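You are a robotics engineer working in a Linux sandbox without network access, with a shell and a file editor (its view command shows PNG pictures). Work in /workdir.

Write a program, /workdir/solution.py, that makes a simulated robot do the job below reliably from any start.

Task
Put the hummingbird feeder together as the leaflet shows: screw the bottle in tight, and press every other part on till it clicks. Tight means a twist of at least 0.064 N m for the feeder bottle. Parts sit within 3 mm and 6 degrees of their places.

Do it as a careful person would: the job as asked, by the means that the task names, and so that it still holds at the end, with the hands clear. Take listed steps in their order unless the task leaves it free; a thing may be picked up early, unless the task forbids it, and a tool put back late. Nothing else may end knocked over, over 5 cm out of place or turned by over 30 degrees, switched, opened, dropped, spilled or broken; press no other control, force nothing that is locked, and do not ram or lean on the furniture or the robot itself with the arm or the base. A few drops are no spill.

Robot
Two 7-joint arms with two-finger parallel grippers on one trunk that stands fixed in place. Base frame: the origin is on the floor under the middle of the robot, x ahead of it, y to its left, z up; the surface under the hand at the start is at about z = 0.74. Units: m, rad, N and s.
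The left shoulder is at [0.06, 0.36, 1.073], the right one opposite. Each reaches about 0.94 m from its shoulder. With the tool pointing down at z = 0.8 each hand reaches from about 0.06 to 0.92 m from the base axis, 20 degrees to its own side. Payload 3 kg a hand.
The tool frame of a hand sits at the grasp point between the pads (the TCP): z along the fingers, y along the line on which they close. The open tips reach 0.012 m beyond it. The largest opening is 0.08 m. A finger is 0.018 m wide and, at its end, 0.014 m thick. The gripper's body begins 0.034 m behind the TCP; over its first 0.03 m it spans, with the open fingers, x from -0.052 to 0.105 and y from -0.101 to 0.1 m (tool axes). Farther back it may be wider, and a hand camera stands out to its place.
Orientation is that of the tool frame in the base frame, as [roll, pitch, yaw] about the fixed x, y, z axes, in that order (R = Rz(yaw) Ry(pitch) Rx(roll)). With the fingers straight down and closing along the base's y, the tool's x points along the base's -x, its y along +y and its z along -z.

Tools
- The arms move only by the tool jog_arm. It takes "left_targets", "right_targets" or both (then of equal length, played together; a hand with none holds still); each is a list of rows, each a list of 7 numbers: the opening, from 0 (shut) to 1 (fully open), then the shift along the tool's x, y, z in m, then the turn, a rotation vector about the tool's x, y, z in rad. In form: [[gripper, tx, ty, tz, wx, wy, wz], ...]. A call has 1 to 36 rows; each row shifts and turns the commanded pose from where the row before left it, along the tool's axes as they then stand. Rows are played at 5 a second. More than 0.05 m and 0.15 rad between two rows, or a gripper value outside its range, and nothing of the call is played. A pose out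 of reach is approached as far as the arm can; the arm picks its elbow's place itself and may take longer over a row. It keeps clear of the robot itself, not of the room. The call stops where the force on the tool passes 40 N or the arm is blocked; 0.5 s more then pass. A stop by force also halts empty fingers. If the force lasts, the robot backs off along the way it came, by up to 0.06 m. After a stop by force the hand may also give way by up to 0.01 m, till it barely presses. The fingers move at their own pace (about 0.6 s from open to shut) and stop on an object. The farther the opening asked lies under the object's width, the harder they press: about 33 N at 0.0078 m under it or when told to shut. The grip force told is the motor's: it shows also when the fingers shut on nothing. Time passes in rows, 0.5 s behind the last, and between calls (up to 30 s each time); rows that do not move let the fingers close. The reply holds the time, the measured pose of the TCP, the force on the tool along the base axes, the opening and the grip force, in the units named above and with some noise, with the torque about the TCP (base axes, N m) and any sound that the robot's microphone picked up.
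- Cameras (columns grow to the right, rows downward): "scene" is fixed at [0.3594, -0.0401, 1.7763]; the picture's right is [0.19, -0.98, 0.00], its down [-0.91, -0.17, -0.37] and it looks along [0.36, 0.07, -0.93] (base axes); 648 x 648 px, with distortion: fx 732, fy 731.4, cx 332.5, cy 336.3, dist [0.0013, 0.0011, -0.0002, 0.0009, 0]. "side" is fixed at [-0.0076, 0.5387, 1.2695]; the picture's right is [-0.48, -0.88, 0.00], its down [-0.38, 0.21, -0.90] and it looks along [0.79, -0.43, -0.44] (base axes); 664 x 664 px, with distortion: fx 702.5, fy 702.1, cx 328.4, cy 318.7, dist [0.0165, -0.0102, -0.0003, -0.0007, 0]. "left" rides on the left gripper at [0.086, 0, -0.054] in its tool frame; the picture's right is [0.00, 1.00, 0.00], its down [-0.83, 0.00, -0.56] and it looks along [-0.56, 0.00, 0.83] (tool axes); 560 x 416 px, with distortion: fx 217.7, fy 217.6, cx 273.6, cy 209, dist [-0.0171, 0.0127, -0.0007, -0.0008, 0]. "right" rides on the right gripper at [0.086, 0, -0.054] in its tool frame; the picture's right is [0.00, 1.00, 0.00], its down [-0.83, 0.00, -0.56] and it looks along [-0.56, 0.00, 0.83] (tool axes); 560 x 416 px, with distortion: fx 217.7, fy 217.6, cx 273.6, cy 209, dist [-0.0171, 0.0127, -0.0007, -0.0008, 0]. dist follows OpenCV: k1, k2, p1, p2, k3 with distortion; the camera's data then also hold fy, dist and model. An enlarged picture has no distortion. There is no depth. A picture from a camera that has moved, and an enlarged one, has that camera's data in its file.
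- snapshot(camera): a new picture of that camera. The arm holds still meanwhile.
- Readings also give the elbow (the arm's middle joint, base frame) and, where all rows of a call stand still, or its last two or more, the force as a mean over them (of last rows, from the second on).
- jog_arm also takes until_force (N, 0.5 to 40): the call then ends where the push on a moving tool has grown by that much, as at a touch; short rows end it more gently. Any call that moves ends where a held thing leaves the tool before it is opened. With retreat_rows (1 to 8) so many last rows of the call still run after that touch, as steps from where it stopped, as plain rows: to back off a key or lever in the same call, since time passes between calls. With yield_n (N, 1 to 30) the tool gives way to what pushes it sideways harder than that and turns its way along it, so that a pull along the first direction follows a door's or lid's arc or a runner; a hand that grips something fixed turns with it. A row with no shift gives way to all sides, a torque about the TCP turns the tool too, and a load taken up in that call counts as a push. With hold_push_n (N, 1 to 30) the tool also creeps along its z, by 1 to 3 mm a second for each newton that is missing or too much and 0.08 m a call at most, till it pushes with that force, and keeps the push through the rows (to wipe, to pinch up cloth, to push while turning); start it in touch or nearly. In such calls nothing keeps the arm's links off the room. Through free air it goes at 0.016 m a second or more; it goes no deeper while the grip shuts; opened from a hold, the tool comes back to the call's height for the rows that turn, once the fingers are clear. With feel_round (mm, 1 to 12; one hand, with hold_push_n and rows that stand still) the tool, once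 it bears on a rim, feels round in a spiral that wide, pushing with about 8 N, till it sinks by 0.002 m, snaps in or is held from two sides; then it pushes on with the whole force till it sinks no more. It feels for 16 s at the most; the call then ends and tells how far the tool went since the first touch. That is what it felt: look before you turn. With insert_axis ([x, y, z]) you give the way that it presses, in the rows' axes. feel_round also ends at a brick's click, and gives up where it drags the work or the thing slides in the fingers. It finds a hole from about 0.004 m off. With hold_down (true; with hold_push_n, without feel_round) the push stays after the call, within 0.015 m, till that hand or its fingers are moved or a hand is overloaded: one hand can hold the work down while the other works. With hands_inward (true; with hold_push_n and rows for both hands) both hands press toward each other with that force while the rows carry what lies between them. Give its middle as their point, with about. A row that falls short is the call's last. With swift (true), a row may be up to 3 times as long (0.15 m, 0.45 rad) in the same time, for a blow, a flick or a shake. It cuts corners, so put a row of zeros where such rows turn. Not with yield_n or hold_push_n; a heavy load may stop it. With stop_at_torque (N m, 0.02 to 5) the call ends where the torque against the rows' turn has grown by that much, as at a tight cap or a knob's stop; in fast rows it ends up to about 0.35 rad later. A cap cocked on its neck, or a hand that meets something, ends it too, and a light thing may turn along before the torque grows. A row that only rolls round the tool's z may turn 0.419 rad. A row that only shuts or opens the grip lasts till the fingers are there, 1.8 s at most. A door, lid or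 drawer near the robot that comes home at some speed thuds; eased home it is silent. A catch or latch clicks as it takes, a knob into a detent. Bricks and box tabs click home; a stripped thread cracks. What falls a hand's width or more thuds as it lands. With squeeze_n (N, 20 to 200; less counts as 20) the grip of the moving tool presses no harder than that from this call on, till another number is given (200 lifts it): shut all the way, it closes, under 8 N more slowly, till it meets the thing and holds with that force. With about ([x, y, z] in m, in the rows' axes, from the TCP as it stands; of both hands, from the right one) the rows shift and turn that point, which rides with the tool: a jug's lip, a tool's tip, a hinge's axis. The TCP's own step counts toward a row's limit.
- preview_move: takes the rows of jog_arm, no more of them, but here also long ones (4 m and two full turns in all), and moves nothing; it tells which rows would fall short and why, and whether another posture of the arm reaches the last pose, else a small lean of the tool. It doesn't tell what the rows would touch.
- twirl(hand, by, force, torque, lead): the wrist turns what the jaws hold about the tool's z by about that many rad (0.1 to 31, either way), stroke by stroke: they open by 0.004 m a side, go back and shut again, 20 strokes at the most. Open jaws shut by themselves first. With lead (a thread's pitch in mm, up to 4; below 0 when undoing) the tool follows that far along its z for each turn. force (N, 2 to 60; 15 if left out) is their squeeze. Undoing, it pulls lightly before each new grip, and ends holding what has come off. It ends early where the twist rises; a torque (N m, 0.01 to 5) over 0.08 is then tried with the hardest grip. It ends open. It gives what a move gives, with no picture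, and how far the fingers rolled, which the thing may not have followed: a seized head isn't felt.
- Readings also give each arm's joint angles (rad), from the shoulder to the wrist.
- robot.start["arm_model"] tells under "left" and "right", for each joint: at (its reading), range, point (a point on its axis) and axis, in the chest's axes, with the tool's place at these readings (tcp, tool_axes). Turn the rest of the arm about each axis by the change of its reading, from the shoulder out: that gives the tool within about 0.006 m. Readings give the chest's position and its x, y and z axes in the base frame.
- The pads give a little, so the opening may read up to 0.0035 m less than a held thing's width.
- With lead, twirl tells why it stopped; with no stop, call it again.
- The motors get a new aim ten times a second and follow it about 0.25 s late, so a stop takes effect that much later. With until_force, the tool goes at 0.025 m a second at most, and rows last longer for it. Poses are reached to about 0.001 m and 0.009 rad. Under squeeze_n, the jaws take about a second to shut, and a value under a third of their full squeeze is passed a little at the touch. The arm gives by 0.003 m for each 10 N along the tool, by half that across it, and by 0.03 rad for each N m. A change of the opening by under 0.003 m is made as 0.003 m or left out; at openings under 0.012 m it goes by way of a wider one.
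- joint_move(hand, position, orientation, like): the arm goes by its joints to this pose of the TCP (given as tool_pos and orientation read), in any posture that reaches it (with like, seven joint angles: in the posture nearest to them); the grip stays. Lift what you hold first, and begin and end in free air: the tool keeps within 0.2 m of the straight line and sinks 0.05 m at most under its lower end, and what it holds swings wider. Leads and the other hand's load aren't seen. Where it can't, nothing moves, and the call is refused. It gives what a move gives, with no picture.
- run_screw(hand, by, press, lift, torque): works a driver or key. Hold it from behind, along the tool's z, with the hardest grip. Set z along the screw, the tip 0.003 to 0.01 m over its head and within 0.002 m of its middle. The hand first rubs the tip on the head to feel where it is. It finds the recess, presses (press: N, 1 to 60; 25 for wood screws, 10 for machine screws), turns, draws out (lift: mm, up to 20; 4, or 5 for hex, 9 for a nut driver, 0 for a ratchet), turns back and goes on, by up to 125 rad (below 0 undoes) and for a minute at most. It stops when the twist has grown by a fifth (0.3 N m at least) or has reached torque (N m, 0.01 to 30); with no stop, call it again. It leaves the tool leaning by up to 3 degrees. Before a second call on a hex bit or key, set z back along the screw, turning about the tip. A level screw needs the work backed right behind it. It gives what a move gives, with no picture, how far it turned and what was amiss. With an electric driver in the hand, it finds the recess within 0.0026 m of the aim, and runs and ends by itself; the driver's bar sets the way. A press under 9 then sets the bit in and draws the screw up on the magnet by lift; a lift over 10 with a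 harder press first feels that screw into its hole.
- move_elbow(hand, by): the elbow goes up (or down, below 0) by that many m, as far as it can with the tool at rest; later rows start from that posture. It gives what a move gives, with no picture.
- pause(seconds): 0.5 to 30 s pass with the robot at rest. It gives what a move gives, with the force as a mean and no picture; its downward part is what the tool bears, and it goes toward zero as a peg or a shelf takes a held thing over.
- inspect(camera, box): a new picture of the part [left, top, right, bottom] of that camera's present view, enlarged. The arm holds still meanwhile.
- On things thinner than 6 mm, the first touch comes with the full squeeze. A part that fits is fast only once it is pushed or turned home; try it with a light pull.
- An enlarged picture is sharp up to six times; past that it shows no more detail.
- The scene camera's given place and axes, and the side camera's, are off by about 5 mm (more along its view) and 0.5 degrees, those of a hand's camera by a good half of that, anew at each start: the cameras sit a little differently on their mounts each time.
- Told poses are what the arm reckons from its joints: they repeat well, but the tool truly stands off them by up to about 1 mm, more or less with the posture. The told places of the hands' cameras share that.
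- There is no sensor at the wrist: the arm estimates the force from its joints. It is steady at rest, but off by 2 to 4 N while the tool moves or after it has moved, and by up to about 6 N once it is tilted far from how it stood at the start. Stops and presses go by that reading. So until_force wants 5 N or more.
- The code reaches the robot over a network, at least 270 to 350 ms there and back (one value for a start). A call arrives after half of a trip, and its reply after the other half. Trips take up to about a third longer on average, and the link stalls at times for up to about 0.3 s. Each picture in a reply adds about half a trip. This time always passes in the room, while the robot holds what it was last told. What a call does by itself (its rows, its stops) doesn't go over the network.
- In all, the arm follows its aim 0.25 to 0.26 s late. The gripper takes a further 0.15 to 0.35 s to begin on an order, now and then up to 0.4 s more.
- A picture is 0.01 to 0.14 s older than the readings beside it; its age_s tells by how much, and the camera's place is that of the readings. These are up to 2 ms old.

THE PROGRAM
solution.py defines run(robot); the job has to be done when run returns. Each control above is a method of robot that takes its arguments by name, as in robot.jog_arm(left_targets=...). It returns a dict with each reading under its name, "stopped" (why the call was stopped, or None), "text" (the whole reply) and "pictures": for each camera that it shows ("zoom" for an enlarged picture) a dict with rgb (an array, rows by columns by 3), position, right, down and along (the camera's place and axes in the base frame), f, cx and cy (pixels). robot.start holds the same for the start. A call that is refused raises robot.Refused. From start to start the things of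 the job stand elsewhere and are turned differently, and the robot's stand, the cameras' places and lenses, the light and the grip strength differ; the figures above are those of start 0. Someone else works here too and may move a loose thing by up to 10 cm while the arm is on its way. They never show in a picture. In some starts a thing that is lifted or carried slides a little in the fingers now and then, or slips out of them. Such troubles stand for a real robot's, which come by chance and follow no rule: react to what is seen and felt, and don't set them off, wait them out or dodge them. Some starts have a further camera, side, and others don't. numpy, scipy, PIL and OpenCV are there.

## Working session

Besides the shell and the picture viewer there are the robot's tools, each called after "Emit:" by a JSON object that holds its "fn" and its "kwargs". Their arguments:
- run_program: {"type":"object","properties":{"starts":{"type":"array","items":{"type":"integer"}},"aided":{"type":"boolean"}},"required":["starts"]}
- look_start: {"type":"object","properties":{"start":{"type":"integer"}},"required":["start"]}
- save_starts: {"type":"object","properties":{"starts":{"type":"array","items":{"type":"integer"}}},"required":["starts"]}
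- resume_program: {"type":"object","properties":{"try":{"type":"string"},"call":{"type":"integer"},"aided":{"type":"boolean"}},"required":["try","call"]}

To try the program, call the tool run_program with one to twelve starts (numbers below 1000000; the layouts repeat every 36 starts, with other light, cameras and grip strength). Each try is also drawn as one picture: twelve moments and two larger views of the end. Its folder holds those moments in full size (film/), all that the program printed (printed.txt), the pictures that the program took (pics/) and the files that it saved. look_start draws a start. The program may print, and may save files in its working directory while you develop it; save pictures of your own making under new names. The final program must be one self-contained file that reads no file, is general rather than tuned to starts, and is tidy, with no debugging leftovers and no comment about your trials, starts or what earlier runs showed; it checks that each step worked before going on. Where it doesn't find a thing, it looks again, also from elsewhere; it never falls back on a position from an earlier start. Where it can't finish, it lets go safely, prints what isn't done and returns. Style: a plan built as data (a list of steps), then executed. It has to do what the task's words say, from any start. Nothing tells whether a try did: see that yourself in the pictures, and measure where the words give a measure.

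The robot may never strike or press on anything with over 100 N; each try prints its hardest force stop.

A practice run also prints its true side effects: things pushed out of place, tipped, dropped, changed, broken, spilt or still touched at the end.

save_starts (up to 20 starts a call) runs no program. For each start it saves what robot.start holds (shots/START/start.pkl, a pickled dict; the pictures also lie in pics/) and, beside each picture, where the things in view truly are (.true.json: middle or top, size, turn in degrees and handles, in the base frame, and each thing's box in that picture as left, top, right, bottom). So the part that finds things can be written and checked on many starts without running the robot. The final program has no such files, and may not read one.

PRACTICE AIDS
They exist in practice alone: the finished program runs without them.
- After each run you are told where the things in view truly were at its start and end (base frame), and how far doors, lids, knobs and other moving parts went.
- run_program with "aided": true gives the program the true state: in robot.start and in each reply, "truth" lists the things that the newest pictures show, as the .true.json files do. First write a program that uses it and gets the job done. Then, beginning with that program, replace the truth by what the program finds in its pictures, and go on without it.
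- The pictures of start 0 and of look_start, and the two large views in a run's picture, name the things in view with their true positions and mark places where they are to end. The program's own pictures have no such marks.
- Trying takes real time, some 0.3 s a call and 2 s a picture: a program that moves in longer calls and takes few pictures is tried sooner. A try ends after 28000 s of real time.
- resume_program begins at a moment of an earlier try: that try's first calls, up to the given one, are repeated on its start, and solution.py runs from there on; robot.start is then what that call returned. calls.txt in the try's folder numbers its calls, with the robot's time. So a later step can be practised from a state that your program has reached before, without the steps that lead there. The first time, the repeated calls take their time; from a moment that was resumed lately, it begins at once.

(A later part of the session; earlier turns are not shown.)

```bash
cd /workdir && cat src/b_vision.py
```

```text
# ---------------------------------------------------------------- pictures

CELL = 0.0025           # maps of the table: rows run along x, columns along y
CORNER = np.array([0.0, -1.05])
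GRID = np.stack(np.meshgrid(np.arange(500), np.arange(780), indexing='ij'), -1) * CELL + CORNER


def cells(points):
    """Where points lie in a map, as an index."""
    index = np.rint((np.asarray(points)[..., :2] - CORNER) / CELL).astype(int)
    return np.clip(index[..., 0], 0, GRID.shape[0] - 1), np.clip(index[..., 1], 0, GRID.shape[1] - 1)


def disc(radius):
    reach = int(round(radius / CELL))
    return cv2.getStructuringElement(cv2.MORPH_ELLIPSE, (2 * reach + 1, 2 * reach + 1))


def fill_hull(canvas, corners, value):
    corners = np.rint(np.clip(corners, -3e4, 3e4) * 16).astype(np.int32)
    cv2.fillConvexPoly(canvas, cv2.convexHull(corners), value, cv2.LINE_8, 4)


def sample(image, pixels):
    spots = pixels.astype(np.float32).reshape(len(pixels), -1, 2)
    values = cv2.remap(image, spots[..., 0], spots[..., 1], cv2.INTER_LINEAR, borderMode=cv2.BORDER_REPLICATE)
    return values.reshape(*pixels.shape[:-1], 3)


def ramp(x, low, high):
    return np.clip((x - low) / (high - low), 0, 1)


def tint(rgb):
    """Red over green, blue over green and brightness, as logarithms."""
    rgb = rgb + np.float32(8)
    return np.log(np.stack((rgb[..., 0] / rgb[..., 1], rgb[..., 2] / rgb[..., 1], rgb.sum(-1)), -1))


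def table_tint(rgb):
    """The commonest pale green of a picture: the table, as this camera shows it in this light."""
    tints = tint(cv2.blur(rgb.astype(np.float32), (5, 5))).reshape(-1, 3)
    tints = tints[(tints[:, 2] > 4.8) & (tints[:, 0] < -0.05) & (tints[:, 1] < -0.15)]
    middle = np.array([-0.14, -0.3])
    for spread in (0.2, 0.1, 0.06, 0.04):
        alike = tints[length(tints[:, :2] - middle) < spread]
        middle = np.median(alike[:, :2], 0)
    return np.median(alike, 0)


def against_table(rgb, table):
    """The tints of a picture, taken against the table's as the light changes slowly across it."""
    tints = tint(rgb) - table.astype(np.float32)
    coarse = cv2.resize(tints, None, fx=0.25, fy=0.25, interpolation=cv2.INTER_AREA)
    usable = cv2.resize(rgb, coarse.shape[1::-1], interpolation=cv2.INTER_AREA)[..., ::2].max(-1) < 235
    drift = np.zeros_like(coarse)
    for _ in range(5):
        alike = (usable & np.all(np.abs(coarse - drift) < (0.06, 0.1, 0.5), -1))[..., None].astype(np.float32)
        blurred = cv2.GaussianBlur(np.dstack((coarse * alike, alike)), (0, 0), 5)
        drift = np.clip(blurred[..., :3] / (blurred[..., 3:] + 0.003), (-0.15, -0.25, -0.5), (0.15, 0.25, 0.3))
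    return tints - cv2.resize(drift.astype(np.float32), rgb.shape[1::-1])


COLOURS = {             # how well a tint, taken against the table's, matches: 0 to 1
    'table': lambda r, b, light: ramp(-abs(r), -0.12, -0.07) * ramp(-abs(b), -0.22, -0.12) * ramp(light, -1, -0.7),
    'red': lambda r, b, light: ramp(r, 0.5, 0.9) * ramp(r + b, -0.2, 0.2),
    'white': lambda r, b, light: ramp(r, 0.04, 0.11) * ramp(-r, -0.7, -0.45) * ramp(b, 0.03, 0.1)
    * ramp(light, -0.8, -0.4),
    'yellow': lambda r, b, light: ramp(-b, 0.6, 1.0) * ramp(r, 0.05, 0.15) * ramp(-r, -1, -0.8),
    'tan': lambda r, b, light: ramp(r, 0.1, 0.2) * ramp(-r, -0.9, -0.7) * ramp(-b, -0.08, 0.04) * ramp(b, -1, -0.8),
    'blue': lambda r, b, light: ramp(b - r, 0.1, 0.26) * ramp(-r, -0.06, 0) * ramp(light, -1.4, -1),
    'bluer': lambda r, b, light: 6 * (b - r),   # unbounded: the clear bottle tints whatever is behind it
}


def finger_pieces(gap):
    """The fingers as convex pieces in the tool frame."""
    pieces = []
    for side in (-1, 1):
        inner = side * gap / 2
        knuckle = box((-0.0095, 0.0095), (inner, inner + side * 0.017), (-0.007,))
        pieces.append(np.vstack((knuckle, box((-0.009, 0.009), (inner, inner + side * 0.014), (0.012,)))))
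        pieces.append(np.vstack((knuckle, box((-0.011, 0.011), (inner, inner + side * 0.028), (-0.034,)))))
    return pieces


@dataclass
class Eye:
    """A hand camera: its pose in the tool frame, and how it shows the table."""
    mount: np.ndarray
    table: np.ndarray


class View:
    """A picture of a hand camera."""

    def __init__(self, picture, eye, tool, gap, load=None):
        self.eye, self.tool = eye, tool
        self.rgb = cv2.GaussianBlur(picture['rgb'].astype(np.float32), (0, 0), 0.7)
        self.tints = against_table(self.rgb, eye.table)
        self.size = np.array(self.rgb.shape[1::-1])
        self.focal = np.array([picture['f'], picture.get('fy', picture['f'])])
        self.centre = np.array([picture['cx'], picture['cy']])
        self.distortion = picture.get('dist', (0, 0, 0, 0))[:4]
        palm = box((-0.03, 0.03), (-0.1, 0.1), (-0.034, -0.05))
        hand = self.covers(apply(tool, p) for p in (palm, *finger_pieces(gap), *(load.pieces() if load else ())))
        self.clear = cv2.distanceTransform(1 - hand, cv2.DIST_L2, 3) > self.focal[0] * 0.02

    @property
    def origin(self):
        return apply(self.tool, self.eye.mount[:3, 3])

    def project(self, points, mount=None):
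        camera = self.tool @ (self.eye.mount if mount is None else mount)
        local = (points - camera[:3, 3]) @ camera[:3, :3]
        x, y = np.moveaxis(np.clip(local[..., :2] / np.maximum(local[..., 2:], 1e-4), -4, 4), -1, 0)
        k1, k2, p1, p2 = self.distortion
        r2 = x * x + y * y
        gain = 1 + k1 * r2 + k2 * r2 * r2
        bent = (x * gain + 2 * p1 * x * y + p2 * (r2 + 2 * x * x), y * gain + 2 * p2 * x * y + p1 * (r2 + 2 * y * y))
        return np.stack(bent, -1) * self.focal + self.centre

    def within(self, mask, pixels):
        index = np.rint(np.clip(pixels, 0, self.size - 1)).astype(int)
        return np.all((pixels > 2) & (pixels < self.size - 3), -1) & mask[index[..., 1], index[..., 0]]

    def shows(self, pixels):
        return self.within(self.clear, pixels)

    def match(self, colour, pixels):
        return COLOURS[colour](*np.moveaxis(sample(self.tints, pixels), -1, 0))

    def covers(self, pieces):
        """The mask of the pixels that these convex pieces cover."""
        mask = np.zeros(self.rgb.shape[:2], np.uint8)
        for piece in pieces:
            fill_hull(mask, self.project(piece), 1)
        return mask

    def on_level(self, point, z):
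        """Where the line of sight through a point passes the height z."""
        ray = point - self.origin
        return self.origin + ray * (z - self.origin[2]) / ray[2]


# ---------------------------------------------------------------- measuring a part by its outline

def outline_samples(view, kind, frame, held):
    """Points of the part (in its own frame) on its outline in this view, their pixels and outward normals."""
    beside = view.covers(apply(frame, piece) for piece in kind.outline + kind.filling) == 0
    drawn = [view.project(apply(frame, piece)) for piece in kind.outline]
    step = np.clip(np.ptp(np.vstack(drawn), axis=0).max() / 40, 1.5, 8)
    found = []
    for piece, corners in zip(kind.outline, drawn):
        ring = cv2.convexHull(corners.astype(np.float32), returnPoints=False)[:, 0]
        sides = corners[np.roll(ring, -1)] - corners[ring]
        marks = np.r_[0, np.cumsum(length(sides))]
        along = np.arange(step / 2, marks[-1], max(step, marks[-1] / 600))
        side = np.searchsorted(marks, along, 'right') - 1
        part = ((along - marks[side]) / length(sides[side]))[:, None]
        points = piece[ring[side]] * (1 - part) + piece[np.roll(ring, -1)[side]] * part
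        found.append(np.c_[points, sides[side, ::-1] * (1, -1) / length(sides[side])[:, None]])
    points, normals = np.hsplit(np.vstack(found), [3])
    pixels = view.project(apply(frame, points))
    keep = view.within(beside & (view.clear | held), pixels + 2.5 * normals)
    return points[keep], pixels[keep], normals[keep]


def likeness(view, kind, frame, pixels):
    """How much more these pixels look like what lies inside the part's outline than like its surroundings."""
    body = view.covers(apply(frame, piece) for piece in kind.outline + kind.filling)
    depth = cv2.distanceTransform(body, cv2.DIST_L2, 3) - cv2.distanceTransform(1 - body, cv2.DIST_L2, 3)
    weights, densities = np.float32((14, 14, 6)), []
    tints = sample(view.tints, pixels).reshape(-1, 3) * weights
    for low, high in ((0.1, 1), (-0.7, -0.1)):
        examples = view.tints[(depth >= low * depth.max()) & (depth <= high * depth.max())] * weights
        examples = examples[::len(examples) // 200 + 1]
        densities.append(np.mean((1 + cdist(tints, examples, 'sqeuclidean')) ** -3, 1))
    return (densities[0] / (densities[0] + densities[1])).reshape(pixels.shape[:-1])


def find_edges(view, kind, frame, search, held):
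    """Looks along the outline's normals for where the part's colour ends."""
    points, pixels, normals = outline_samples(view, kind, frame, held)
    if len(points) < 8:
        return None
    scale = view.focal[0] / length(apply(frame, points) - view.origin)
    reach, width = int(search * np.median(scale)) + 2, 3 if np.median(scale) < 5000 else 5
    steps = np.arange(-reach - width, reach + width + 1)
    lines = pixels[:, None] + steps[None, :, None] * normals[:, None]
    if kind.colour == 'white':      # white takes on whatever light or shade falls on it
        inside = ramp(likeness(view, kind, frame, lines), 0.2, 0.8)
    else:
        inside = view.match('bluer' if kind.colour == 'blue' else kind.colour, lines)
    total = np.c_[np.zeros(len(lines)), np.cumsum(inside, 1)]
    at = np.arange(width, len(steps) - width)
    drop = (total[:, at] - total[:, at - width] - total[:, at + width + 1] + total[:, at + 1]) / width
    best = np.argmax(np.minimum(drop, 0.9 + 0.1 * np.sqrt(np.abs(drop))) - 0.15 * np.abs(steps[at]) / reach, 1)
    rows = np.arange(len(best))
    window = sample(view.rgb, lines[rows[:, None], at[best, None] + np.arange(-width, width + 1)])
    contrast = window[:, :1] - window[:, -1:]
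    inner = ((window - window[:, -1:]) * contrast).sum(2) / ((contrast ** 2).sum(2) + 1e-6)
    offset = steps[at[best]] - width + np.clip(inner, 0, 1).sum(1) - 0.5
    sharp = drop[rows, best] > 0.55
    edges = pixels + offset[:, None] * normals
    return dict(view=view, points=points[sharp], edges=edges[sharp], normals=normals[sharp], scale=scale[sharp],
                tried=len(points))


ON_TABLE = (0.01, 0.01, 0.0003, 0.002, 0.002, 0.3)
CAMERA_PLAY = (0.003, 0.003, 0.004, 0.006, 0.006, 0.006)


def fit(views, thing, play=ON_TABLE, axes=None, search=0.006, held=False, calibrate=False):
    """Fits a part's pose to its outline in some views and returns it with the share of the outline that agrees.

    play is how far the pose may be off: three shifts and three turns about its middle, in the given axes.
    With calibrate, the camera's mount is fitted too and comes as a third value.
    """
    pivot = pose(thing.middle)
    pivot[:3, :3] = np.eye(3) if axes is None else axes
    rest = np.linalg.inv(pivot) @ thing.pose
    spread = np.r_[play, CAMERA_PLAY if calibrate else []]
    guess = np.zeros(len(spread))
    no_spin = np.eye(3) - np.outer(rest[:3, 2], rest[:3, 2]) * (thing.kind not in (DISH, FLOWER))

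    def unpack(x):
        mount = views[0].eye.mount
        return pivot @ pose(x[:3], no_spin @ x[3:6]) @ rest, mount @ pose(x[6:9], x[9:]) if calibrate else mount

    def misses(x, found):
        frame, mount = unpack(x)
        return np.concatenate([((e['view'].project(apply(frame, e['points']), mount) - e['edges'])
                                * e['normals']).sum(1) / e['scale'] for e in found])

    support, shape = 0.0, thing.shape()
    for width in np.geomspace(search, 0.001, 6):
        frame, mount = unpack(guess)
        found = []
        for view in views:
            seen_at = view.tool @ view.eye.mount @ np.linalg.inv(view.tool @ mount) @ frame
            found.append(find_edges(view, shape, seen_at, width, held))
        if any(e is None or len(e['points']) < 6 for e in found):
            support = 0.0
            break
        scale = np.concatenate([e['scale'] for e in found])
        weight = np.concatenate([np.full(len(e['scale']), min(1, 60 / len(e['scale']))) for e in found])
        noise = 0.0002 + 0.3 / scale
        for _ in range(2):
            miss = misses(guess, found)
            slope = np.array([misses(guess + 1e-5 * unit, found) - miss for unit in np.eye(len(guess))]) / 1e-5
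            trust = weight / noise ** 2 / (1 + (miss / (0.3 * width + 0.3 / scale)) ** 2)
            guess = guess - np.linalg.solve((slope * trust) @ slope.T + np.diag(spread ** -2),
                                            slope @ (trust * miss) + guess * spread ** -2)
        support = np.sum(np.abs(misses(guess, found)) < 0.0006 + 1 / scale) / sum(e['tried'] for e in found)
    frame, mount = unpack(guess)
    return (frame, support, mount) if calibrate else (frame, support)


MARKS = {               # the points of a part that tell how it is turned: spokes, peg holes, ribs and ring
    DISH: [polar(r, (k + 0.5) * QUARTER + a, 0.013) for k in range(4) for r in np.linspace(0.074, 0.092, 7)
           for a in (-0.03, 0, 0.03)],
    COVER: [polar(SEAT_RADIUS, k * QUARTER, 0.019) + polar(0.0028 * (j > 0), j * np.pi / 4)
            for k in range(4) for j in range(9)],
    GUARD: [polar(0.008 * np.cos(a), k * np.pi / 3, 0.0085 + 0.008 * np.sin(a)) for k in range(6)
            for a in (0.5, 0.7, 0.9, 1.1)],
    CAP: [(0.0087 * np.cos(a), 0, 0.03 + 0.0087 * np.sin(a)) for a in np.linspace(-0.8, np.pi + 0.8, 20)],
}


def turn_to_marks(view, thing):
    """A part's pose, turned about its axis till its marks lie where the picture has them."""
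    kind, frame = thing.kind, thing.pose
    if kind not in MARKS:
        return frame
    phases = np.linspace(-np.pi, np.pi, 120, endpoint=False)
    turned = [frame @ pose(turn=(0, 0, phase / kind.fold)) for phase in phases]
    pixels = view.project(np.array([apply(option, MARKS[kind]) for option in turned]))
    seen = view.shows(pixels)
    score = np.log(sample(view.rgb, pixels)[..., 0] + 8)
    if kind is COVER:
        score = score.reshape(len(turned), 4, -1)
        score = np.clip(np.sort(score[..., 1:], -1)[..., 1] - score[..., 0], -0.1, 0.6)
        seen = seen.reshape(len(turned), 4, -1).all(-1)
    if kind is CAP:
        score = view.match('yellow', pixels)
    if kind is DISH:
        score = view.match('red', pixels)
        all_but_spokes = [piece for piece in thing.pieces() if len(piece) > 8]
        seen &= view.within(cv2.dilate(view.covers(all_but_spokes), np.ones((3, 3))) == 0, pixels)
    score = (score * seen).sum(1) / np.maximum(seen.sum(1), seen.shape[1] / (12 if kind is DISH else 3))
    crest = np.maximum(score - 0.7 * score.max() - 0.3 * np.median(score), 0)
    crest *= np.cos(phases - phases[np.argmax(score)]) > 0.3
    return frame @ pose(turn=(0, 0, np.angle(crest @ np.exp(1j * phases)) / kind.fold))


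def measure(view, thing, search=0.006):
    """The pose of a part that lies about where it is thought to, and how well that fits the picture."""
    kind, starts = thing.kind, [thing.pose]
    if kind is FLOWER:
        starts = [thing.pose @ pose(turn=(0, 0, k * kind.period / 3)) for k in (0, -1, 1)]
    fits = [fit([view], thing.at(start), search=search) for start in starts]
    if kind is DISH:
        fits.append(fit([view], thing.at(turn_to_marks(view, thing.at(fits[0][0]))), search=search / 2))
    frame, support = max(fits, key=lambda result: result[1])
    return frame if kind is DISH else turn_to_marks(view, thing.at(frame)), support


# ---------------------------------------------------------------- finding parts

PATTERNS = {            # rings round a part's middle: inner and outer radius, least and most of its colour
    DISH: ((0.0, 0.065, 0.45, 1), (0.095, 0.1, 0.55, 1), (0.108, 0.12, 0, 0.3)),
    COVER: ((0.025, 0.072, 0.75, 1), (0.08, 0.1, 0, 0.25)),
    PEG: ((0.0, 0.038, 0.55, 1), (0.048, 0.06, 0, 0.25)),
    CAP: ((0.0, 0.018, 0.6, 1), (0.029, 0.04, 0, 0.3)),
    FLOWER: ((0.0, 0.014, 0.55, 1), (0.025, 0.036, 0, 0.2)),
    GUARD: ((0.0, 0.008, 0.45, 1), (0.018, 0.028, 0, 0.2)),
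}


def largest_patch(mask):
    _, labels, stats, _ = cv2.connectedComponentsWithStats(mask.astype(np.uint8))
    return labels == 1 + np.argmax(np.r_[stats[1:, cv2.CC_STAT_AREA], 0])


def convex_patch(mask):
    hull = np.zeros(mask.shape, np.uint8)
    if mask.any():
        fill_hull(hull, np.argwhere(mask)[:, ::-1], 1)
    return hull > 0


def room_inside(mask):
    """For each cell, how far it is to the rim of the mask."""
    return cv2.distanceTransform(mask.astype(np.uint8), cv2.DIST_L2, 5) * CELL


class Sight:
    """What a wide view shows, laid out as a map of the table."""
    LEVEL = TABLE + 0.009

    def __init__(self, view):
        self.view = view
        pixels = view.project(np.dstack((GRID, np.full(GRID.shape[:2], self.LEVEL))))
        self.obliquity = length(GRID - view.origin[:2]) / (view.origin[2] - TABLE)
        self.seen = view.shows(pixels) & (self.obliquity < 2.2)
        tints = np.moveaxis(sample(view.tints, pixels), -1, 0)
        self.layers = {name: colour(*tints) * self.seen for name, colour in COLOURS.items()}
        self.bare = self.layers['table'] > 0.5

    def band(self, colour, inner, outer):
        """The share of a colour in a ring round each cell, and the share of that ring that is in sight."""
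        ring = (length(np.moveaxis(np.indices(disc(outer).shape), 0, -1) - len(disc(outer)) // 2) * CELL)
        ring = ((ring >= inner) & (ring <= outer)).astype(np.float32)
        seen, coloured = (cv2.filter2D(x.astype(np.float32), -1, ring / ring.sum())
                          for x in (self.seen, self.layers[colour]))
        return np.clip(coloured / np.maximum(seen, 0.05), 0, 1), seen

    def peaks(self, kind):
        """Where the colours lie as they do round a part of this kind."""
        small = kind.radius < 0.03
        good, score = self.obliquity < 1.5, 0
        for inner, outer, least, most in PATTERNS[kind]:
            share, seen = self.band(kind.colour, inner, outer)
            good &= (share >= least) & (share <= most) & (seen > (0.75 if small else 0.4))
            score = score + (share if least else -share)
        good &= self.band('table', inner, outer)[0] > 0.3
        if kind is GUARD:
            good &= self.band('red', 0, 0.02)[0] < 0.15
        if small:
            _, labels, stats, _ = cv2.connectedComponentsWithStats((self.layers[kind.colour] > 0.4).astype(np.uint8))
            spans = np.r_[0, stats[1:, 2:4].max(1)] * CELL
            good &= (cv2.dilate(spans[labels], disc(0.005)) < 0.09) | (kind is CAP)
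        score = cv2.GaussianBlur(score, (0, 0), 1)
        good &= score >= cv2.dilate(score, disc(min(kind.radius, 0.02)))
        return GRID[good][np.argsort(-score[good])]

    def bottles(self):
        """For each patch that may be the bottle, some poses to try."""
        blue = cv2.morphologyEx((self.layers['blue'] > 0.5).astype(np.uint8), cv2.MORPH_CLOSE, disc(0.008))
        count, labels = cv2.connectedComponents(cv2.morphologyEx(blue, cv2.MORPH_OPEN, disc(0.008)))
        for label in range(1, count):
            patch = GRID[labels == label]
            if 0.003 < len(patch) * CELL ** 2 < 0.025:
                centre = np.r_[patch.mean(0), self.LEVEL]
                middle = self.view.on_level(centre, TABLE + BOTTLE.radius)
                axis = heading(np.linalg.eigh(np.cov(patch.T))[1][:, 1])
                poses = [lying(middle + polar(0.012, axis + end), axis + end + skew)
                         for end in (0, np.pi) for skew in (0, -0.2, 0.2)]
                poses += [upright(self.view.on_level(centre, z + 0.11), 0, z) for z in (TABLE, TABLE + ON_PEG)]
                yield [Thing(BOTTLE, frame) for frame in poses]

    def lacks(self, thing):
        """Whether the table shows bare where this thing should be."""
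        spot = length(GRID - thing.xy) < 0.6 * thing.kind.radius + thing.doubt + 0.004
        return self.bare[spot].mean() > 0.8 and self.layers[thing.kind.colour][spot].mean() < 0.02

    def things(self, kinds, fitted):
        """The parts that this view shows on the table, the larger first; the dish bears the fitted ones."""
        found = []
        for kind in sorted(kinds, key=lambda k: -k.radius):
            blank = Thing(kind, pose(), fitted=fitted if kind is DISH else [])
            guesses = self.bottles() if kind is BOTTLE else ([blank.at(upright(xy))] for xy in self.peaks(kind))
            for options in guesses:
                if kind is not BOTTLE and any(length(options[0].xy - t.xy) < t.kind.radius for t in found):
                    continue
                frame, support = options[0].pose, 1
                if kind not in (FLOWER, GUARD):
                    fits = [measure(self.view, option, 0.016 if kind is BOTTLE else 0.006) for option in options]
                    frame, support = max(fits, key=lambda result: result[1])
                if support > 0.5:
                    doubt = 0.025 * length(frame[:3, 3] - self.view.origin)
                    found.append(replace(blank, pose=blank.at(frame).settled(), doubt=doubt))
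        return found
```

```bash
cd /workdir && cat src/c_arm.py src/d_bench.py
```

```text
# ---------------------------------------------------------------- the arms

WIDEST = 0.08
DOWNWARD = pose(turn=(0, np.pi, 0))


def hand_pose(place, yaw=0.0, lean=(0, 0)):
    """The tool pointing down, turned by yaw (at 0 its camera faces ahead), then swung toward lean, by its length."""
    return pose(place, (lean[1], -lean[0], 0)) @ pose(turn=(0, 0, yaw)) @ DOWNWARD


def hand_yaw(tool):
    return np.arctan2(-tool[..., 1, 0] - tool[..., 0, 1], tool[..., 1, 1] - tool[..., 0, 0])


def hand_lean(tool):
    return polar(np.pi - slant(tool), heading(tool[:, 2]))[:2]


def as_row(step):
    return (*step[:3, 3], *Rotation.from_matrix(step[:3, :3]).as_rotvec())


class Arm:
    """One arm with its gripper and camera. What it holds is its load, posed in the tool frame."""

    def __init__(self, robot, name):
        self.robot, self.name = robot, name
        self.side = 1 if name == 'left' else -1
        self.shoulder = np.add(robot.start['chest position'], robot.start['arm_model'][name]['point'][1])
        self.rest = hand_pose((0.36, 0.42 * self.side, 1.05))
        self.read(robot.start)
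        self.opening, self.load, self.calibrated, self.clicked = WIDEST, None, False, False
        picture = robot.start['pictures'][name]
        camera = pose(picture['position'])
        camera[:3, :3] = Rotation.from_matrix(np.c_[picture['right'], picture['down'], picture['along']]).as_matrix()
        self.eye = Eye(np.linalg.inv(self.tool) @ camera, table_tint(picture['rgb']))

    def read(self, reply):
        turn = Rotation.from_euler('xyz', reply[f'{self.name}_orientation']).as_rotvec()
        self.tool = pose(reply[f'{self.name}_tool_pos'], turn)
        self.gap, self.push = reply[f'{self.name}_finger_gap'], reply[f'{self.name}_ft_force'][2]
        return reply

    def bearing(self, places):
        return heading(np.moveaxis(places[..., :2] - self.shoulder[:2], -1, 0))

    def spin(self, tools):
        """How far the wrist is turned from the middle of its range."""
        return wrap(hand_yaw(tools) - self.bearing(tools[..., :3, 3]) + self.side * np.pi / 4)

    def strain(self, tools):
        """0 for an easy pose, more toward the ends of the arm's reach and the wrist's turn, inf beyond them."""
        axis = tools[..., :3, 2]
        to_shoulder = self.shoulder - tools[..., :3, 3] + 0.207 * axis
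        along = np.sum(to_shoulder * axis, -1)
        stretch = np.hypot(length(to_shoulder - along[..., None] * axis) - 0.088, along)
        spin = np.abs(self.spin(tools))
        strain = ramp(stretch, 0.62, 0.705) ** 2 + 0.4 * ramp(spin, 1.0, 2.6) ** 2
        return np.where((stretch < 0.705) & (stretch > 0.26) & (spin < 2.6), strain, np.inf)

    def rows(self, stations, step=0.04, start=None):
        """Rows for jog_arm that lead through these poses, turning the way that the wrist can."""
        poses = [self.tool if start is None else start]
        for end in stations:
            begin = poses[-1]
            turn = self.spin(end) - self.spin(begin) + wrap(self.bearing(end[:3, 3]) - self.bearing(begin[:3, 3]))
            shift, swing = end[:3, 3] - begin[:3, 3], hand_lean(end) - hand_lean(begin)
            count = int(max(length(shift) / step, np.hypot(turn, length(swing)) / 0.115)) + 1
            poses += [hand_pose(begin[:3, 3] + shift * t, hand_yaw(begin) + turn * t, hand_lean(begin) + swing * t)
                      for t in np.arange(1, count + 1) / count]
        return [as_row(np.linalg.inv(a) @ b) for a, b in zip(poses, poses[1:])]

    def targets(self, rows):
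        return {f'{self.name}_targets': [[self.opening / WIDEST, *map(float, row)] for row in rows]}

    def jog(self, rows=(), rest=0, **options):
        """Plays rows, then that many that stand still, and returns the last reply."""
        rows = [*rows, *[(0,) * 6] * rest]
        for first in range(0, len(rows), 36):
            reply = self.read(self.robot.jog_arm(**self.targets(rows[first:first + 36]), **options))
            self.clicked |= any(word in reply['text'].partition('heard')[2] for word in ('snap', 'click'))
            if self.load and self.gap < self.load.kind.waist - 0.008:
                name, self.load = self.load.kind.name, None
                raise Setback(f'the {name} slipped out of the fingers')
            if reply['stopped']:
                break
        return reply

    def move(self, *stations, step=0.04, **options):
        stopped = self.jog(self.rows(stations, step), rest=2, **options)['stopped']
        if stopped:
            raise Setback(f'the {self.name} arm {stopped}')

    def reaches(self, *stations):
        """Whether the robot finds that the arm can follow this way."""
        rows = self.rows(stations)
        stride = -(-len(rows) // 36)
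        joined = []
        for first in range(0, len(rows), stride):
            step = np.linalg.multi_dot([np.eye(4), *(pose(row[:3], row[3:]) for row in rows[first:first + stride])])
            joined.append(as_row(step))
        try:
            return 'every row is in reach' in self.robot.preview_move(**self.targets(joined))['text']
        except self.robot.Refused:
            return False

    def set_fingers(self, opening):
        self.opening = min(opening, WIDEST)
        self.jog(rest=1)

    def close_on(self, kind):
        self.set_fingers(0)
        if abs(self.gap - kind.waist + 0.001) > 0.004:
            raise Setback(f'the fingers did not close on the {kind.name}')

    def touch(self, goal, beyond=0.004):
        """Goes toward a pose, and a little lower, till something is felt. Returns how far over it that was."""
        stopped = self.jog(self.rows([shifted(goal, -beyond * UP)], 0.002), rest=2, until_force=6)['stopped']
        return self.tool[2, 3] - goal[2, 3] if stopped else None

    def look(self):
        picture = self.robot.snapshot(camera=self.name)['pictures'][self.name]
        return View(picture, self.eye, self.tool, self.gap, self.load)


# ---------------------------------------------------------------- what is where

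PALM = np.vstack((box(np.linspace(-0.035, 0.035, 8), np.linspace(-0.102, 0.102, 21), (-0.034,)),
                  box((-0.035, 0.035), np.linspace(-0.102, 0.102, 11), (-0.06, -0.1)),
                  box(np.linspace(0.065, 0.105, 5), (-0.02, -0.007, 0.007, 0.02), (-0.044,)),
                  box((0.115,), (-0.02, 0, 0.02), (-0.06, -0.08)),
                  lathe([(60, -120), (75, -170), (75, -250)], 16)))
FOREARM = box((0.05, 0.09, 0.13, 0.17), np.linspace(-0.08, 0.08, 7), (-0.07,))


def finger_points(gap):
    return np.array([(x, side * (gap / 2 + share * thick), z) for side in (-1, 1)
                     for z, thick in ((0.012, 0.014), (-0.007, 0.017), (-0.02, 0.023))
                     for x in np.linspace(-0.009, 0.009, 4) for share in np.linspace(0, 1, 4)])


def carried(frames, points):
    """The points as each of many frames holds them."""
    return np.einsum('nij,pj->npi', frames[:, :3, :3], points) + frames[:, None, :3, 3]


def relief(things):
    """A map of how high the things stand."""
    heights = np.zeros(GRID.shape[:2], np.float32)
    for piece in sorted((piece for thing in things for piece in thing.pieces()), key=lambda p: p[:, 2].max()):
        fill_hull(heights, (piece[:, 1::-1] - CORNER[::-1]) / CELL, float(piece[:, 2].max()))
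    return heights


class Bench:
    """What is known of the table: its top, what rises behind it, the loose things and the parts on the dish."""

    def __init__(self):
        self.things, self.fitted = [], []
        self.margin = self.backdrop = self.site = None

    def all(self, kind):
        return sorted((t for t in self.things if t.kind is kind), key=lambda t: -t.sightings)

    def due(self, kind):
        return kind.count - sum(part.kind is kind for part in self.fitted)

    def missing(self, kinds=KINDS):
        return [kind for kind in kinds if len(self.all(kind)) < self.due(kind)]

    def drop(self, thing):
        self.things = [t for t in self.things if t is not thing]

    def standing(self, without=()):
        return [thing for thing in self.things if thing not in without]

    def chart(self, sights):
        """Maps the table top. What ends it, as seen from the robot, is taken to rise steeply."""
        bare, seen = sum(s.bare * 1 for s in sights), sum(s.seen * 1 for s in sights)
        top = cv2.morphologyEx((bare > 0.45 * seen).astype(np.uint8), cv2.MORPH_OPEN, disc(0.008))
        self.margin = room_inside(convex_patch(largest_patch(top)))
        for sight in sights:
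            self.note(sight)
        top |= (room_inside(relief(self.things) == 0) < 0.04) & (bare > 0) | (relief(self.things) > 0)
        top = largest_patch(cv2.morphologyEx(top, cv2.MORPH_CLOSE, disc(0.025))) & (self.margin > 0)
        top = ~largest_patch(~top)
        self.margin = room_inside(top)
        radius, sector = length(GRID), ((heading(np.moveaxis(GRID, -1, 0)) + np.pi) / 0.01).astype(int)
        near, far = np.full((2, sector.max() + 1), np.inf)
        np.minimum.at(near, sector[top], radius[top])
        beyond = ~top & (radius > near[sector] + 0.08)
        np.minimum.at(far, sector[beyond], radius[beyond])
        depth = radius - far[sector]
        self.backdrop = np.where(depth > 0, TABLE + 2 * depth, 0).astype(np.float32)

    def note(self, sight):
        """Takes in what a view shows: things that are new, that have moved or that are gone."""
        self.things = [thing for thing in self.things if not sight.lacks(thing)]
        for new in sight.things([kind for kind in KINDS if self.due(kind)], self.fitted):
            same = [t for t in self.all(new.kind) if length(t.xy - new.xy) < 2 * new.kind.radius + 0.006]
            covered = any(t.kind.radius > new.kind.radius > length(t.xy - new.xy) - t.kind.radius + 0.009
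                          for t in self.things if new.kind is not BOTTLE)
            if same:
                self.update(same[0], new.pose, new.doubt)
            elif self.margin[cells(new.xy)] > 0.012 and not covered:
                self.things.append(new)

    @staticmethod
    def update(thing, frame, doubt):
        """Gives a thing a newly seen pose, unless the old one was surer and still agrees."""
        new = thing.at(frame)
        frame = new.settled()
        thing.sightings += 1
        if doubt <= thing.doubt or length(new.xy - thing.xy) > doubt + thing.doubt:
            if thing.kind is DISH:
                frame = upright(new.xy, thing.yaw + wrap(new.yaw - thing.yaw, QUARTER))
            thing.pose, thing.doubt = frame, doubt

    def risk(self, arm, tools, gap, target=None, without=()):
        """For each tool pose: 0 if the hand is well clear of everything, more if it is close, inf if it would touch."""
        others = np.maximum(relief(self.standing((target, *without))), self.backdrop)
        everything = np.maximum(relief(self.standing(without)), np.maximum(self.backdrop, TABLE))
        wrists = tools[:, :3, 3] - 0.207 * tools[:, :3, 2]
        forearms = np.array([upright(w, arm.bearing(w) + np.pi, w[2]) for w in wrists])
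        fingers = carried(tools, finger_points(gap))
        body = np.hstack((carried(tools, PALM), carried(forearms, FOREARM)))
        risk = np.zeros(len(tools))
        for spare, price in ((0.0025, np.inf), (0.0075, 0.6), (0.0125, 0.3), (0.02, 0.15)):
            touches = np.any(fingers[..., 2] < cv2.dilate(others, disc(spare))[cells(fingers)] + 0.0005, 1)
            wider = cv2.dilate(everything, disc(spare + 0.005))
            touches |= np.any(body[..., 2] < wider[cells(body)] + min(0.6 * spare, 0.004), 1)
            risk[touches] += price
        return risk

    def room(self, without=()):
        """For each cell, how far it is to the nearest thing or to the place that is kept for the dish."""
        free = relief(self.standing(without)) == 0
        if self.site is not None:
            free &= length(GRID - self.site) > DISH.radius + 0.005
        return room_inside(free)


def grips(thing):
    """The tool poses that grip a part."""
    kind = thing.kind
    if thing.lies:
        neck = heading(-thing.pose[:, 2])
        return np.array([hand_pose(apply(thing.pose, (0, 0, along)) + 0.004 * UP, neck + side, polar(tilt, neck)[:2])
                         for along in (0.08, 0.095, 0.118) for side in (0, np.pi)
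                         for tilt in np.radians((-30, -20, -10, 0, 10, 20, 30))])
    yaws = np.radians(np.arange(0, 360, 15))
    if kind is FLOWER:
        yaws = thing.yaw + QUARTER + np.arange(10) * kind.period / 2
    if kind is COVER or thing.fitted:
        yaws = thing.yaw + np.radians([a + b for a in (45, 135, 225, 315) for b in (-15, 0, 15)])
    return np.array([hand_pose(apply(thing.pose, (0, 0, kind.ledge + 0.012 * np.cos(tilt) + 0.009 * abs(np.sin(tilt)))),
                               yaw, polar(tilt, yaw)[:2])
                     for yaw in yaws for tilt in np.radians((0, -7, 7, -14, 14, -21, 21, -28, -35, -42))])


def upending_grips(frame):
    """The grips on the lying bottle from which the hand can stand it on its neck, which its camera then sees."""
    neck = heading(-frame[:, 2])
    return np.array([hand_pose(apply(frame, (0, 0, 0.118)) + 0.004 * UP, neck + np.pi, polar(tilt, neck)[:2])
                     for tilt in np.radians((30, 25, 20))])
```

```bash
cd /workdir && cat src/e_hands.py
```

```text
# ---------------------------------------------------------------- handling parts

EASY_REACH = 0.72       # from a shoulder, for work on the dish
PLUMB_REACH = 0.77      # from a shoulder, with the fingers straight down


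def opening_for(thing):
    return thing.shape().waist + (0.016 if thing.kind is BOTTLE else 0.01)


def angle_between(a, b):
    return np.arccos(np.clip((np.einsum('...ij,...ij', a[..., :3, :3], b[..., :3, :3]) - 1) / 2, -1, 1))


class Hands:
    """Looking, reaching, picking up and putting down, with either arm."""

    def __init__(self, robot):
        self.arms = [Arm(robot, 'left'), Arm(robot, 'right')]
        self.bench = Bench()

    # getting about

    def route(self, arm, goal):
        """Up, across over whatever is near the way, and down."""
        body = np.vstack((finger_points(arm.gap), PALM, *(arm.load.pieces() if arm.load else ())))
        hang = max(tool[2, 3] - apply(tool, body)[:, 2].min() for tool in (arm.tool, goal))
        way = np.linspace(arm.tool[:2, 3], goal[:2, 3], 20)
        tops = [piece[:, 2].max() for thing in self.bench.things for piece in thing.pieces()
                if length(way - thing.xy).min() < thing.kind.radius + 0.2]
        cruise = max([TABLE + 0.02, *tops]) + hang + 0.012
        return [shifted(tool, max(cruise - tool[2, 3], 0) * UP) for tool in (arm.tool, goal)] + [goal]

    def park(self, arm):
        if length(arm.tool[:3, 3] - arm.rest[:3, 3]) > 0.02:
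            arm.move(*self.route(arm, arm.rest))

    def give_way(self, arm):
        self.park(self.arms[self.arms[0] is arm])

    def travel(self, arm, goal):
        self.give_way(arm)
        arm.move(*self.route(arm, goal))

    def easiest(self, arm, tools, costs, tries=6):
        """The cheapest of these tool poses that the arm can get to, with its index; None if there is none."""
        self.give_way(arm)
        costs = costs + arm.strain(tools) + 0.12 * angle_between(tools, arm.tool)
        for index in np.argsort(costs)[:tries]:
            if np.isfinite(costs[index]) and arm.reaches(*self.route(arm, tools[index])):
                return index
        return None

    def near(self, xy, reach):
        """The arms that have this place within that distance, the nearer first."""
        arms = sorted(self.arms, key=lambda arm: length(arm.shoulder[:2] - xy))
        return [arm for arm in arms if length(arm.shoulder[:2] - xy) <= reach]

    # looking

    def survey(self):
        """Looks over the table from above, with both hands, and maps it."""
        sights = []
        for arm in self.arms:
            for x, y, yaw in ((0.54, 0.06, -0.1), (0.54, 0.34, 0.0), (0.4, 0.44, 0.8))[::arm.side]:
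                yaw *= arm.side
                self.travel(arm, hand_pose((x, y * arm.side, 1.05), yaw, polar(-0.2, yaw)[:2]))
                sights.append(Sight(arm.look()))
        self.bench.things = []
        self.bench.chart(sights)
        self.search(KINDS)

    def search(self, kinds, around=None):
        """Looks from other places and sides till all loose things of these kinds are found."""
        spots = GRID[::64, ::64][self.bench.margin[::64, ::64] > 0.02]
        spots = np.vstack((spots, *(t.xy + polar(0.06, k * QUARTER)[:2] for t in self.bench.all(BOTTLE) for k in range(4))))
        here = np.mean([t.xy for t in self.bench.things] or spots, 0) if around is None else around
        for index, xy in enumerate([here, *sorted(spots, key=lambda spot: length(spot - here))[:20]]):
            if not self.bench.missing(kinds):
                return
            self.view_from_above(self.near(xy, np.inf)[0], xy, (0, 1.2, -1.2)[index % 3])

    def view_from_above(self, arm, xy, turn=0.0):
        turns = np.array([0, 1.2, -1.2])
        tools = np.array([hand_pose(self.drawn_in(arm, xy, 1.0), arm.bearing(xy) + option) for option in turns])
        choice = self.easiest(arm, tools, self.bench.risk(arm, tools, WIDEST) + np.abs(turns - turn))
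        if choice is not None:
            self.travel(arm, tools[choice])
            self.bench.note(Sight(arm.look()))

    def find(self, kind):
        """The loose things of a kind, looked for again if need be."""
        if not self.bench.all(kind):
            self.search([kind])
        if not self.bench.all(kind):
            raise Setback(f'no {kind.name} is in sight')
        return self.bench.all(kind)[:self.bench.due(kind)]

    @staticmethod
    def drawn_in(arm, xy, z, reach=EASY_REACH):
        return polar(np.clip(length(xy - arm.shoulder[:2]), 0.35, reach), arm.bearing(xy), z) + (*arm.shoulder[:2], 0)

    def identify(self, arm, thing, view):
        """Measures a thing in a near view. If it is not there, looks for it and gives up this attempt."""
        frame, support = measure(view, thing)
        if support < 0.6:
            self.bench.note(Sight(view))
            frame, support = measure(view, thing)
        if support < 0.5:
            self.bench.drop(thing)
            if not arm.load:
                self.search([thing.kind], thing.xy)
            raise Setback(f'the {thing.kind.name} is not where it was')
        self.bench.update(thing, frame, 0.0)
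        thing.doubt = 0.001
        if thing not in self.bench.things:
            self.bench.things.append(thing)

    def calibrate(self, arm):
        """Finds how a hand's camera sits on its mount, from views of a large part all round."""
        if arm.calibrated:
            return
        target = min(self.find(DISH)[:1] + self.bench.all(COVER)[:1], key=lambda t: length(t.xy - arm.shoulder[:2]))
        views, turns = [], ((1.3, 0.87), (0.0, 0.91), (-1.3, 0.87), (-2.6, 0.9), (0.0, 0.86))
        for turn, z in turns:
            tools = np.array([hand_pose(self.drawn_in(arm, target.xy, z, reach), arm.bearing(target.xy) + turn * arm.side)
                              for reach in (0.75, 0.7)])
            choice = self.easiest(arm, tools, self.bench.risk(arm, tools, WIDEST) + (0, 1))
            if choice is not None:
                self.travel(arm, tools[choice])
                views.append(arm.look())
        self.bench.note(Sight(views[-1]))
        frame, support, mount = fit(views, target, search=0.012, calibrate=True)
        if len(views) < 3 or support < 0.7:
            raise Setback(f'the {arm.name} camera could not be checked against the {target.kind.name}')
        arm.eye.mount, arm.calibrated = mount, True
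        self.bench.update(target, frame, 0.001)

    def inspect(self, arm, thing):
        """Goes over a thing to measure it."""
        z = thing.middle[2] + thing.kind.height / 2 + 0.07
        tools = np.array([hand_pose(self.drawn_in(arm, thing.xy, z, PLUMB_REACH), arm.bearing(thing.xy) + turn)
                          for turn in (0, 0.8, -0.8)])
        choice = self.easiest(arm, tools, self.bench.risk(arm, tools, WIDEST))
        if choice is None:
            raise Setback(f'no view of the {thing.kind.name}')
        self.travel(arm, tools[choice])
        self.identify(arm, thing, arm.look())

    # picking up

    def grip_costs(self, arm, thing, tools, lean, without=()):
        tilt = np.pi - np.arccos(np.clip(tools[:, 2, 2], -1, 1))
        costs = self.bench.risk(arm, tools, opening_for(thing), thing, without) + arm.strain(tools)
        costs += 5 * length(tools[:, :2, 3] - thing.xy)
        return np.where(tilt <= lean + 0.01, costs + 2.5 * tilt, np.inf)

    def can_grip(self, thing, arms, lean=np.inf, without=(), tools=None):
        """The arm that grips a thing best, leaning no more than that; None if none can."""
        tools = grips(thing) if tools is None else tools
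        costs = [self.grip_costs(arm, thing, tools, lean, without).min() for arm in arms]
        return arms[np.argmin(costs)] if np.isfinite(costs).any() else None

    def pick(self, arm, thing, lean=np.inf, options=grips):
        """Looks at a thing from just over it, grips it and lifts it."""
        def choose():
            tools = options(thing)
            choice = self.easiest(arm, tools, self.grip_costs(arm, thing, tools, lean) - np.minimum(arm.strain(tools), 9))
            if choice is None:
                raise Setback(f'no way to grip the {thing.kind.name}')
            return tools[choice]

        self.calibrate(arm)
        arm.opening = WIDEST
        standoff = 0.06 if thing.kind.height < 0.1 and thing.kind.radius < 0.03 else 0.09
        for _ in range(3):
            lookout = shifted(choose(), standoff * UP)
            self.travel(arm, lookout)
            view = arm.look()
            self.bench.note(Sight(view))
            self.identify(arm, thing, view)
            grip = choose()
            if length(grip[:2, 3] - lookout[:2, 3]) < 0.03:
                break
        arm.opening = opening_for(thing)
        top = max(piece[:, 2].max() for piece in thing.pieces())
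        above = shifted(grip, (top + 0.018 - grip[2, 3]) * UP)
        arm.move(*self.route(arm, above)[:2] if angle_between(grip, arm.tool) > 0.1 else (), above)
        arm.move(grip, step=0.005, until_force=10)
        arm.close_on(thing.shape())
        arm.load = thing.moved(np.linalg.inv(arm.tool))
        arm.load.pose[1, 3] -= arm.load.middle[1]
        self.bench.drop(thing)
        arm.move(shifted(arm.tool, 0.035 * UP), step=0.015)

    def check_load(self, arm, view):
        """Measures how the load sits in the fingers, as it may have slid."""
        firm, slid = (fit([view], arm.load.moved(view.tool), play, view.tool[:3, :3], search, held=True)
                      for play, search in (((0.001, 0.0005, 0.001, 0.005, 0.015, 0.05), 0.004),
                                           ((0.005, 0.0005, 0.005, 0.005, 0.15, 0.1), 0.012)))
        frame, support = slid if slid[1] > firm[1] + 0.05 else firm
        if support < 0.5:
            raise Setback(f'the {arm.load.kind.name} has shifted in the fingers')
        arm.load.pose = np.linalg.inv(view.tool) @ frame

    # putting down

    def holds(self, arm, frames):
        """The tool poses that bring the load into these poses, and the risk of each."""
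        tools = frames @ np.linalg.inv(arm.load.pose)
        return tools, self.bench.risk(arm, tools, opening_for(arm.load))

    def free_poses(self, kind, merit):
        """Poses on clear table for a part, with their costs; merit rates poses for what is to come."""
        spots = GRID[::8, ::8][self.bench.margin[::8, ::8] > kind.radius + 0.02]
        turned = [lying((0, 0), yaw) if kind is BOTTLE else upright((0, 0), yaw) for yaw in np.arange(12) * np.pi / 6]
        frames = np.tile(turned, (len(spots), 1, 1))
        frames[:, :2, 3] += np.repeat(spots, len(turned), 0)
        corners = np.vstack(kind.outline)
        footprint = cells(carried(frames, np.vstack([corners[::len(corners) // 30] * (k, k, 1) for k in (0, 0.5, 1)])))
        room = np.minimum(self.bench.room(), self.bench.margin + 0.01)[footprint].min(1)
        costs = np.where(room > 0.02, 20 * np.maximum(0.07 - room, 0), np.inf) + merit(frames)
        return frames, costs

    def put_down(self, arm, frames, costs):
        """Sets the load down in the best of these poses."""
        kind = arm.load.kind
        costs = costs + 3 * length(frames[:, :2, 3] - arm.tool[:2, 3])
        best = np.argsort(costs + arm.strain(frames @ np.linalg.inv(arm.load.pose)))[:300]
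        tools, risk = self.holds(arm, frames[best])
        choice = self.easiest(arm, tools, costs[best] + risk, 12)
        if choice is None:
            raise Setback(f'no place to put the {kind.name}')
        self.travel(arm, shifted(tools[choice], 0.025 * UP))
        over = arm.touch(tools[choice], beyond=0.012)
        if over is None or over > 0.012:
            raise Setback(f'the {kind.name} did not come down on the table')
        self.bench.things.append(replace(arm.load, pose=frames[best][choice], doubt=0.004))
        self.let_go(arm)

    def let_go(self, arm, rise=0.05):
        arm.load = None
        if arm.opening == 0:
            arm.set_fingers(arm.gap + 0.012)
        arm.move(shifted(arm.tool, rise * UP), step=0.015)

    def handy(self, frames):
        """Rates poses by how easily an arm that works on the dish takes a part from there."""
        arms = self.near(self.bench.site, EASY_REACH + 0.03) or self.arms
        reach = np.min([np.abs(length(frames[:, :2, 3] - arm.shoulder[:2]) - 0.58) for arm in arms], 0)
        return 30 * np.maximum(reach - 0.12, 0) + 8 * np.maximum(0.2 - length(frames[:, :2, 3] - self.bench.site), 0)

    def upendable(self, frames):
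        """Rates poses of the lying bottle by how easily it is stood on the peg from there."""
        arm = self.near(self.find(PEG)[0].xy, np.inf)[0]
        sample_pose = lying((0, 0), 0)
        strain = arm.strain(frames @ np.linalg.inv(sample_pose) @ upending_grips(sample_pose)[1])
        return 3 * np.minimum(strain, 3)

    def make_grippable(self, thing):
        """Returns an arm that can grip the thing, after moving a neighbour if that is in the way."""
        arm = self.can_grip(thing, self.arms)
        neighbours = sorted((t for t in self.bench.things if t is not thing and t.kind not in (DISH, PEG)),
                            key=lambda t: length(t.xy - thing.xy))[:3]
        for neighbour in neighbours if arm is None else ():
            if self.can_grip(thing, self.arms, without=[neighbour]) and self.can_grip(neighbour, self.arms):
                self.shift(neighbour)
                return self.can_grip(thing, self.arms)
        return arm

    def shift(self, thing):
        """Moves a loose part to a clear and handy place."""
        arm = self.make_grippable(thing)
        if arm is None:
            raise Setback(f'the {thing.kind.name} is out of reach')
        self.pick(arm, thing)
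        self.put_aside(arm)

    def put_aside(self, arm):
        kind = arm.load.kind
        if kind is BOTTLE and slant(arm.load.pose) > 2.6:
            self.put_on_peg(arm)
        else:
            self.put_down(arm, *self.free_poses(kind, self.upendable if kind is BOTTLE else self.handy))

    def put_on_peg(self, arm):
        """Stands the bottle that the hand holds on the draining peg, neck down."""
        peg = self.find(PEG)[0]
        frames = np.array([upright(peg.xy, yaw, TABLE + ON_PEG) for yaw in np.radians(np.arange(0, 360, 15))])
        tools, risk = self.holds(arm, frames)
        aslant = np.abs(np.abs(wrap(hand_yaw(tools) - arm.bearing(peg.xy))) - 0.6)
        choice = self.easiest(arm, tools, risk + aslant, 14)
        if choice is None:
            raise Setback('the bottle cannot be brought over the draining peg')
        self.travel(arm, shifted(tools[choice], 0.05 * UP))
        self.check_load(arm, arm.look())
        goal = frames[choice] @ np.linalg.inv(arm.load.pose)
        arm.move(shifted(goal, 0.04 * UP), step=0.01)
        arm.move(shifted(goal, 0.032 * UP), step=0.01)
        over = arm.touch(goal, beyond=0.008)
        if over is None or over > 0.008:
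            raise Setback('the bottle did not slide over the draining peg')
        self.bench.things.append(Thing(BOTTLE, frames[choice], 0.003, 9))
        arm.load = None
        arm.set_fingers(WIDEST)
        arm.move(arm.tool @ pose((0, 0, -0.06)), step=0.015)
```

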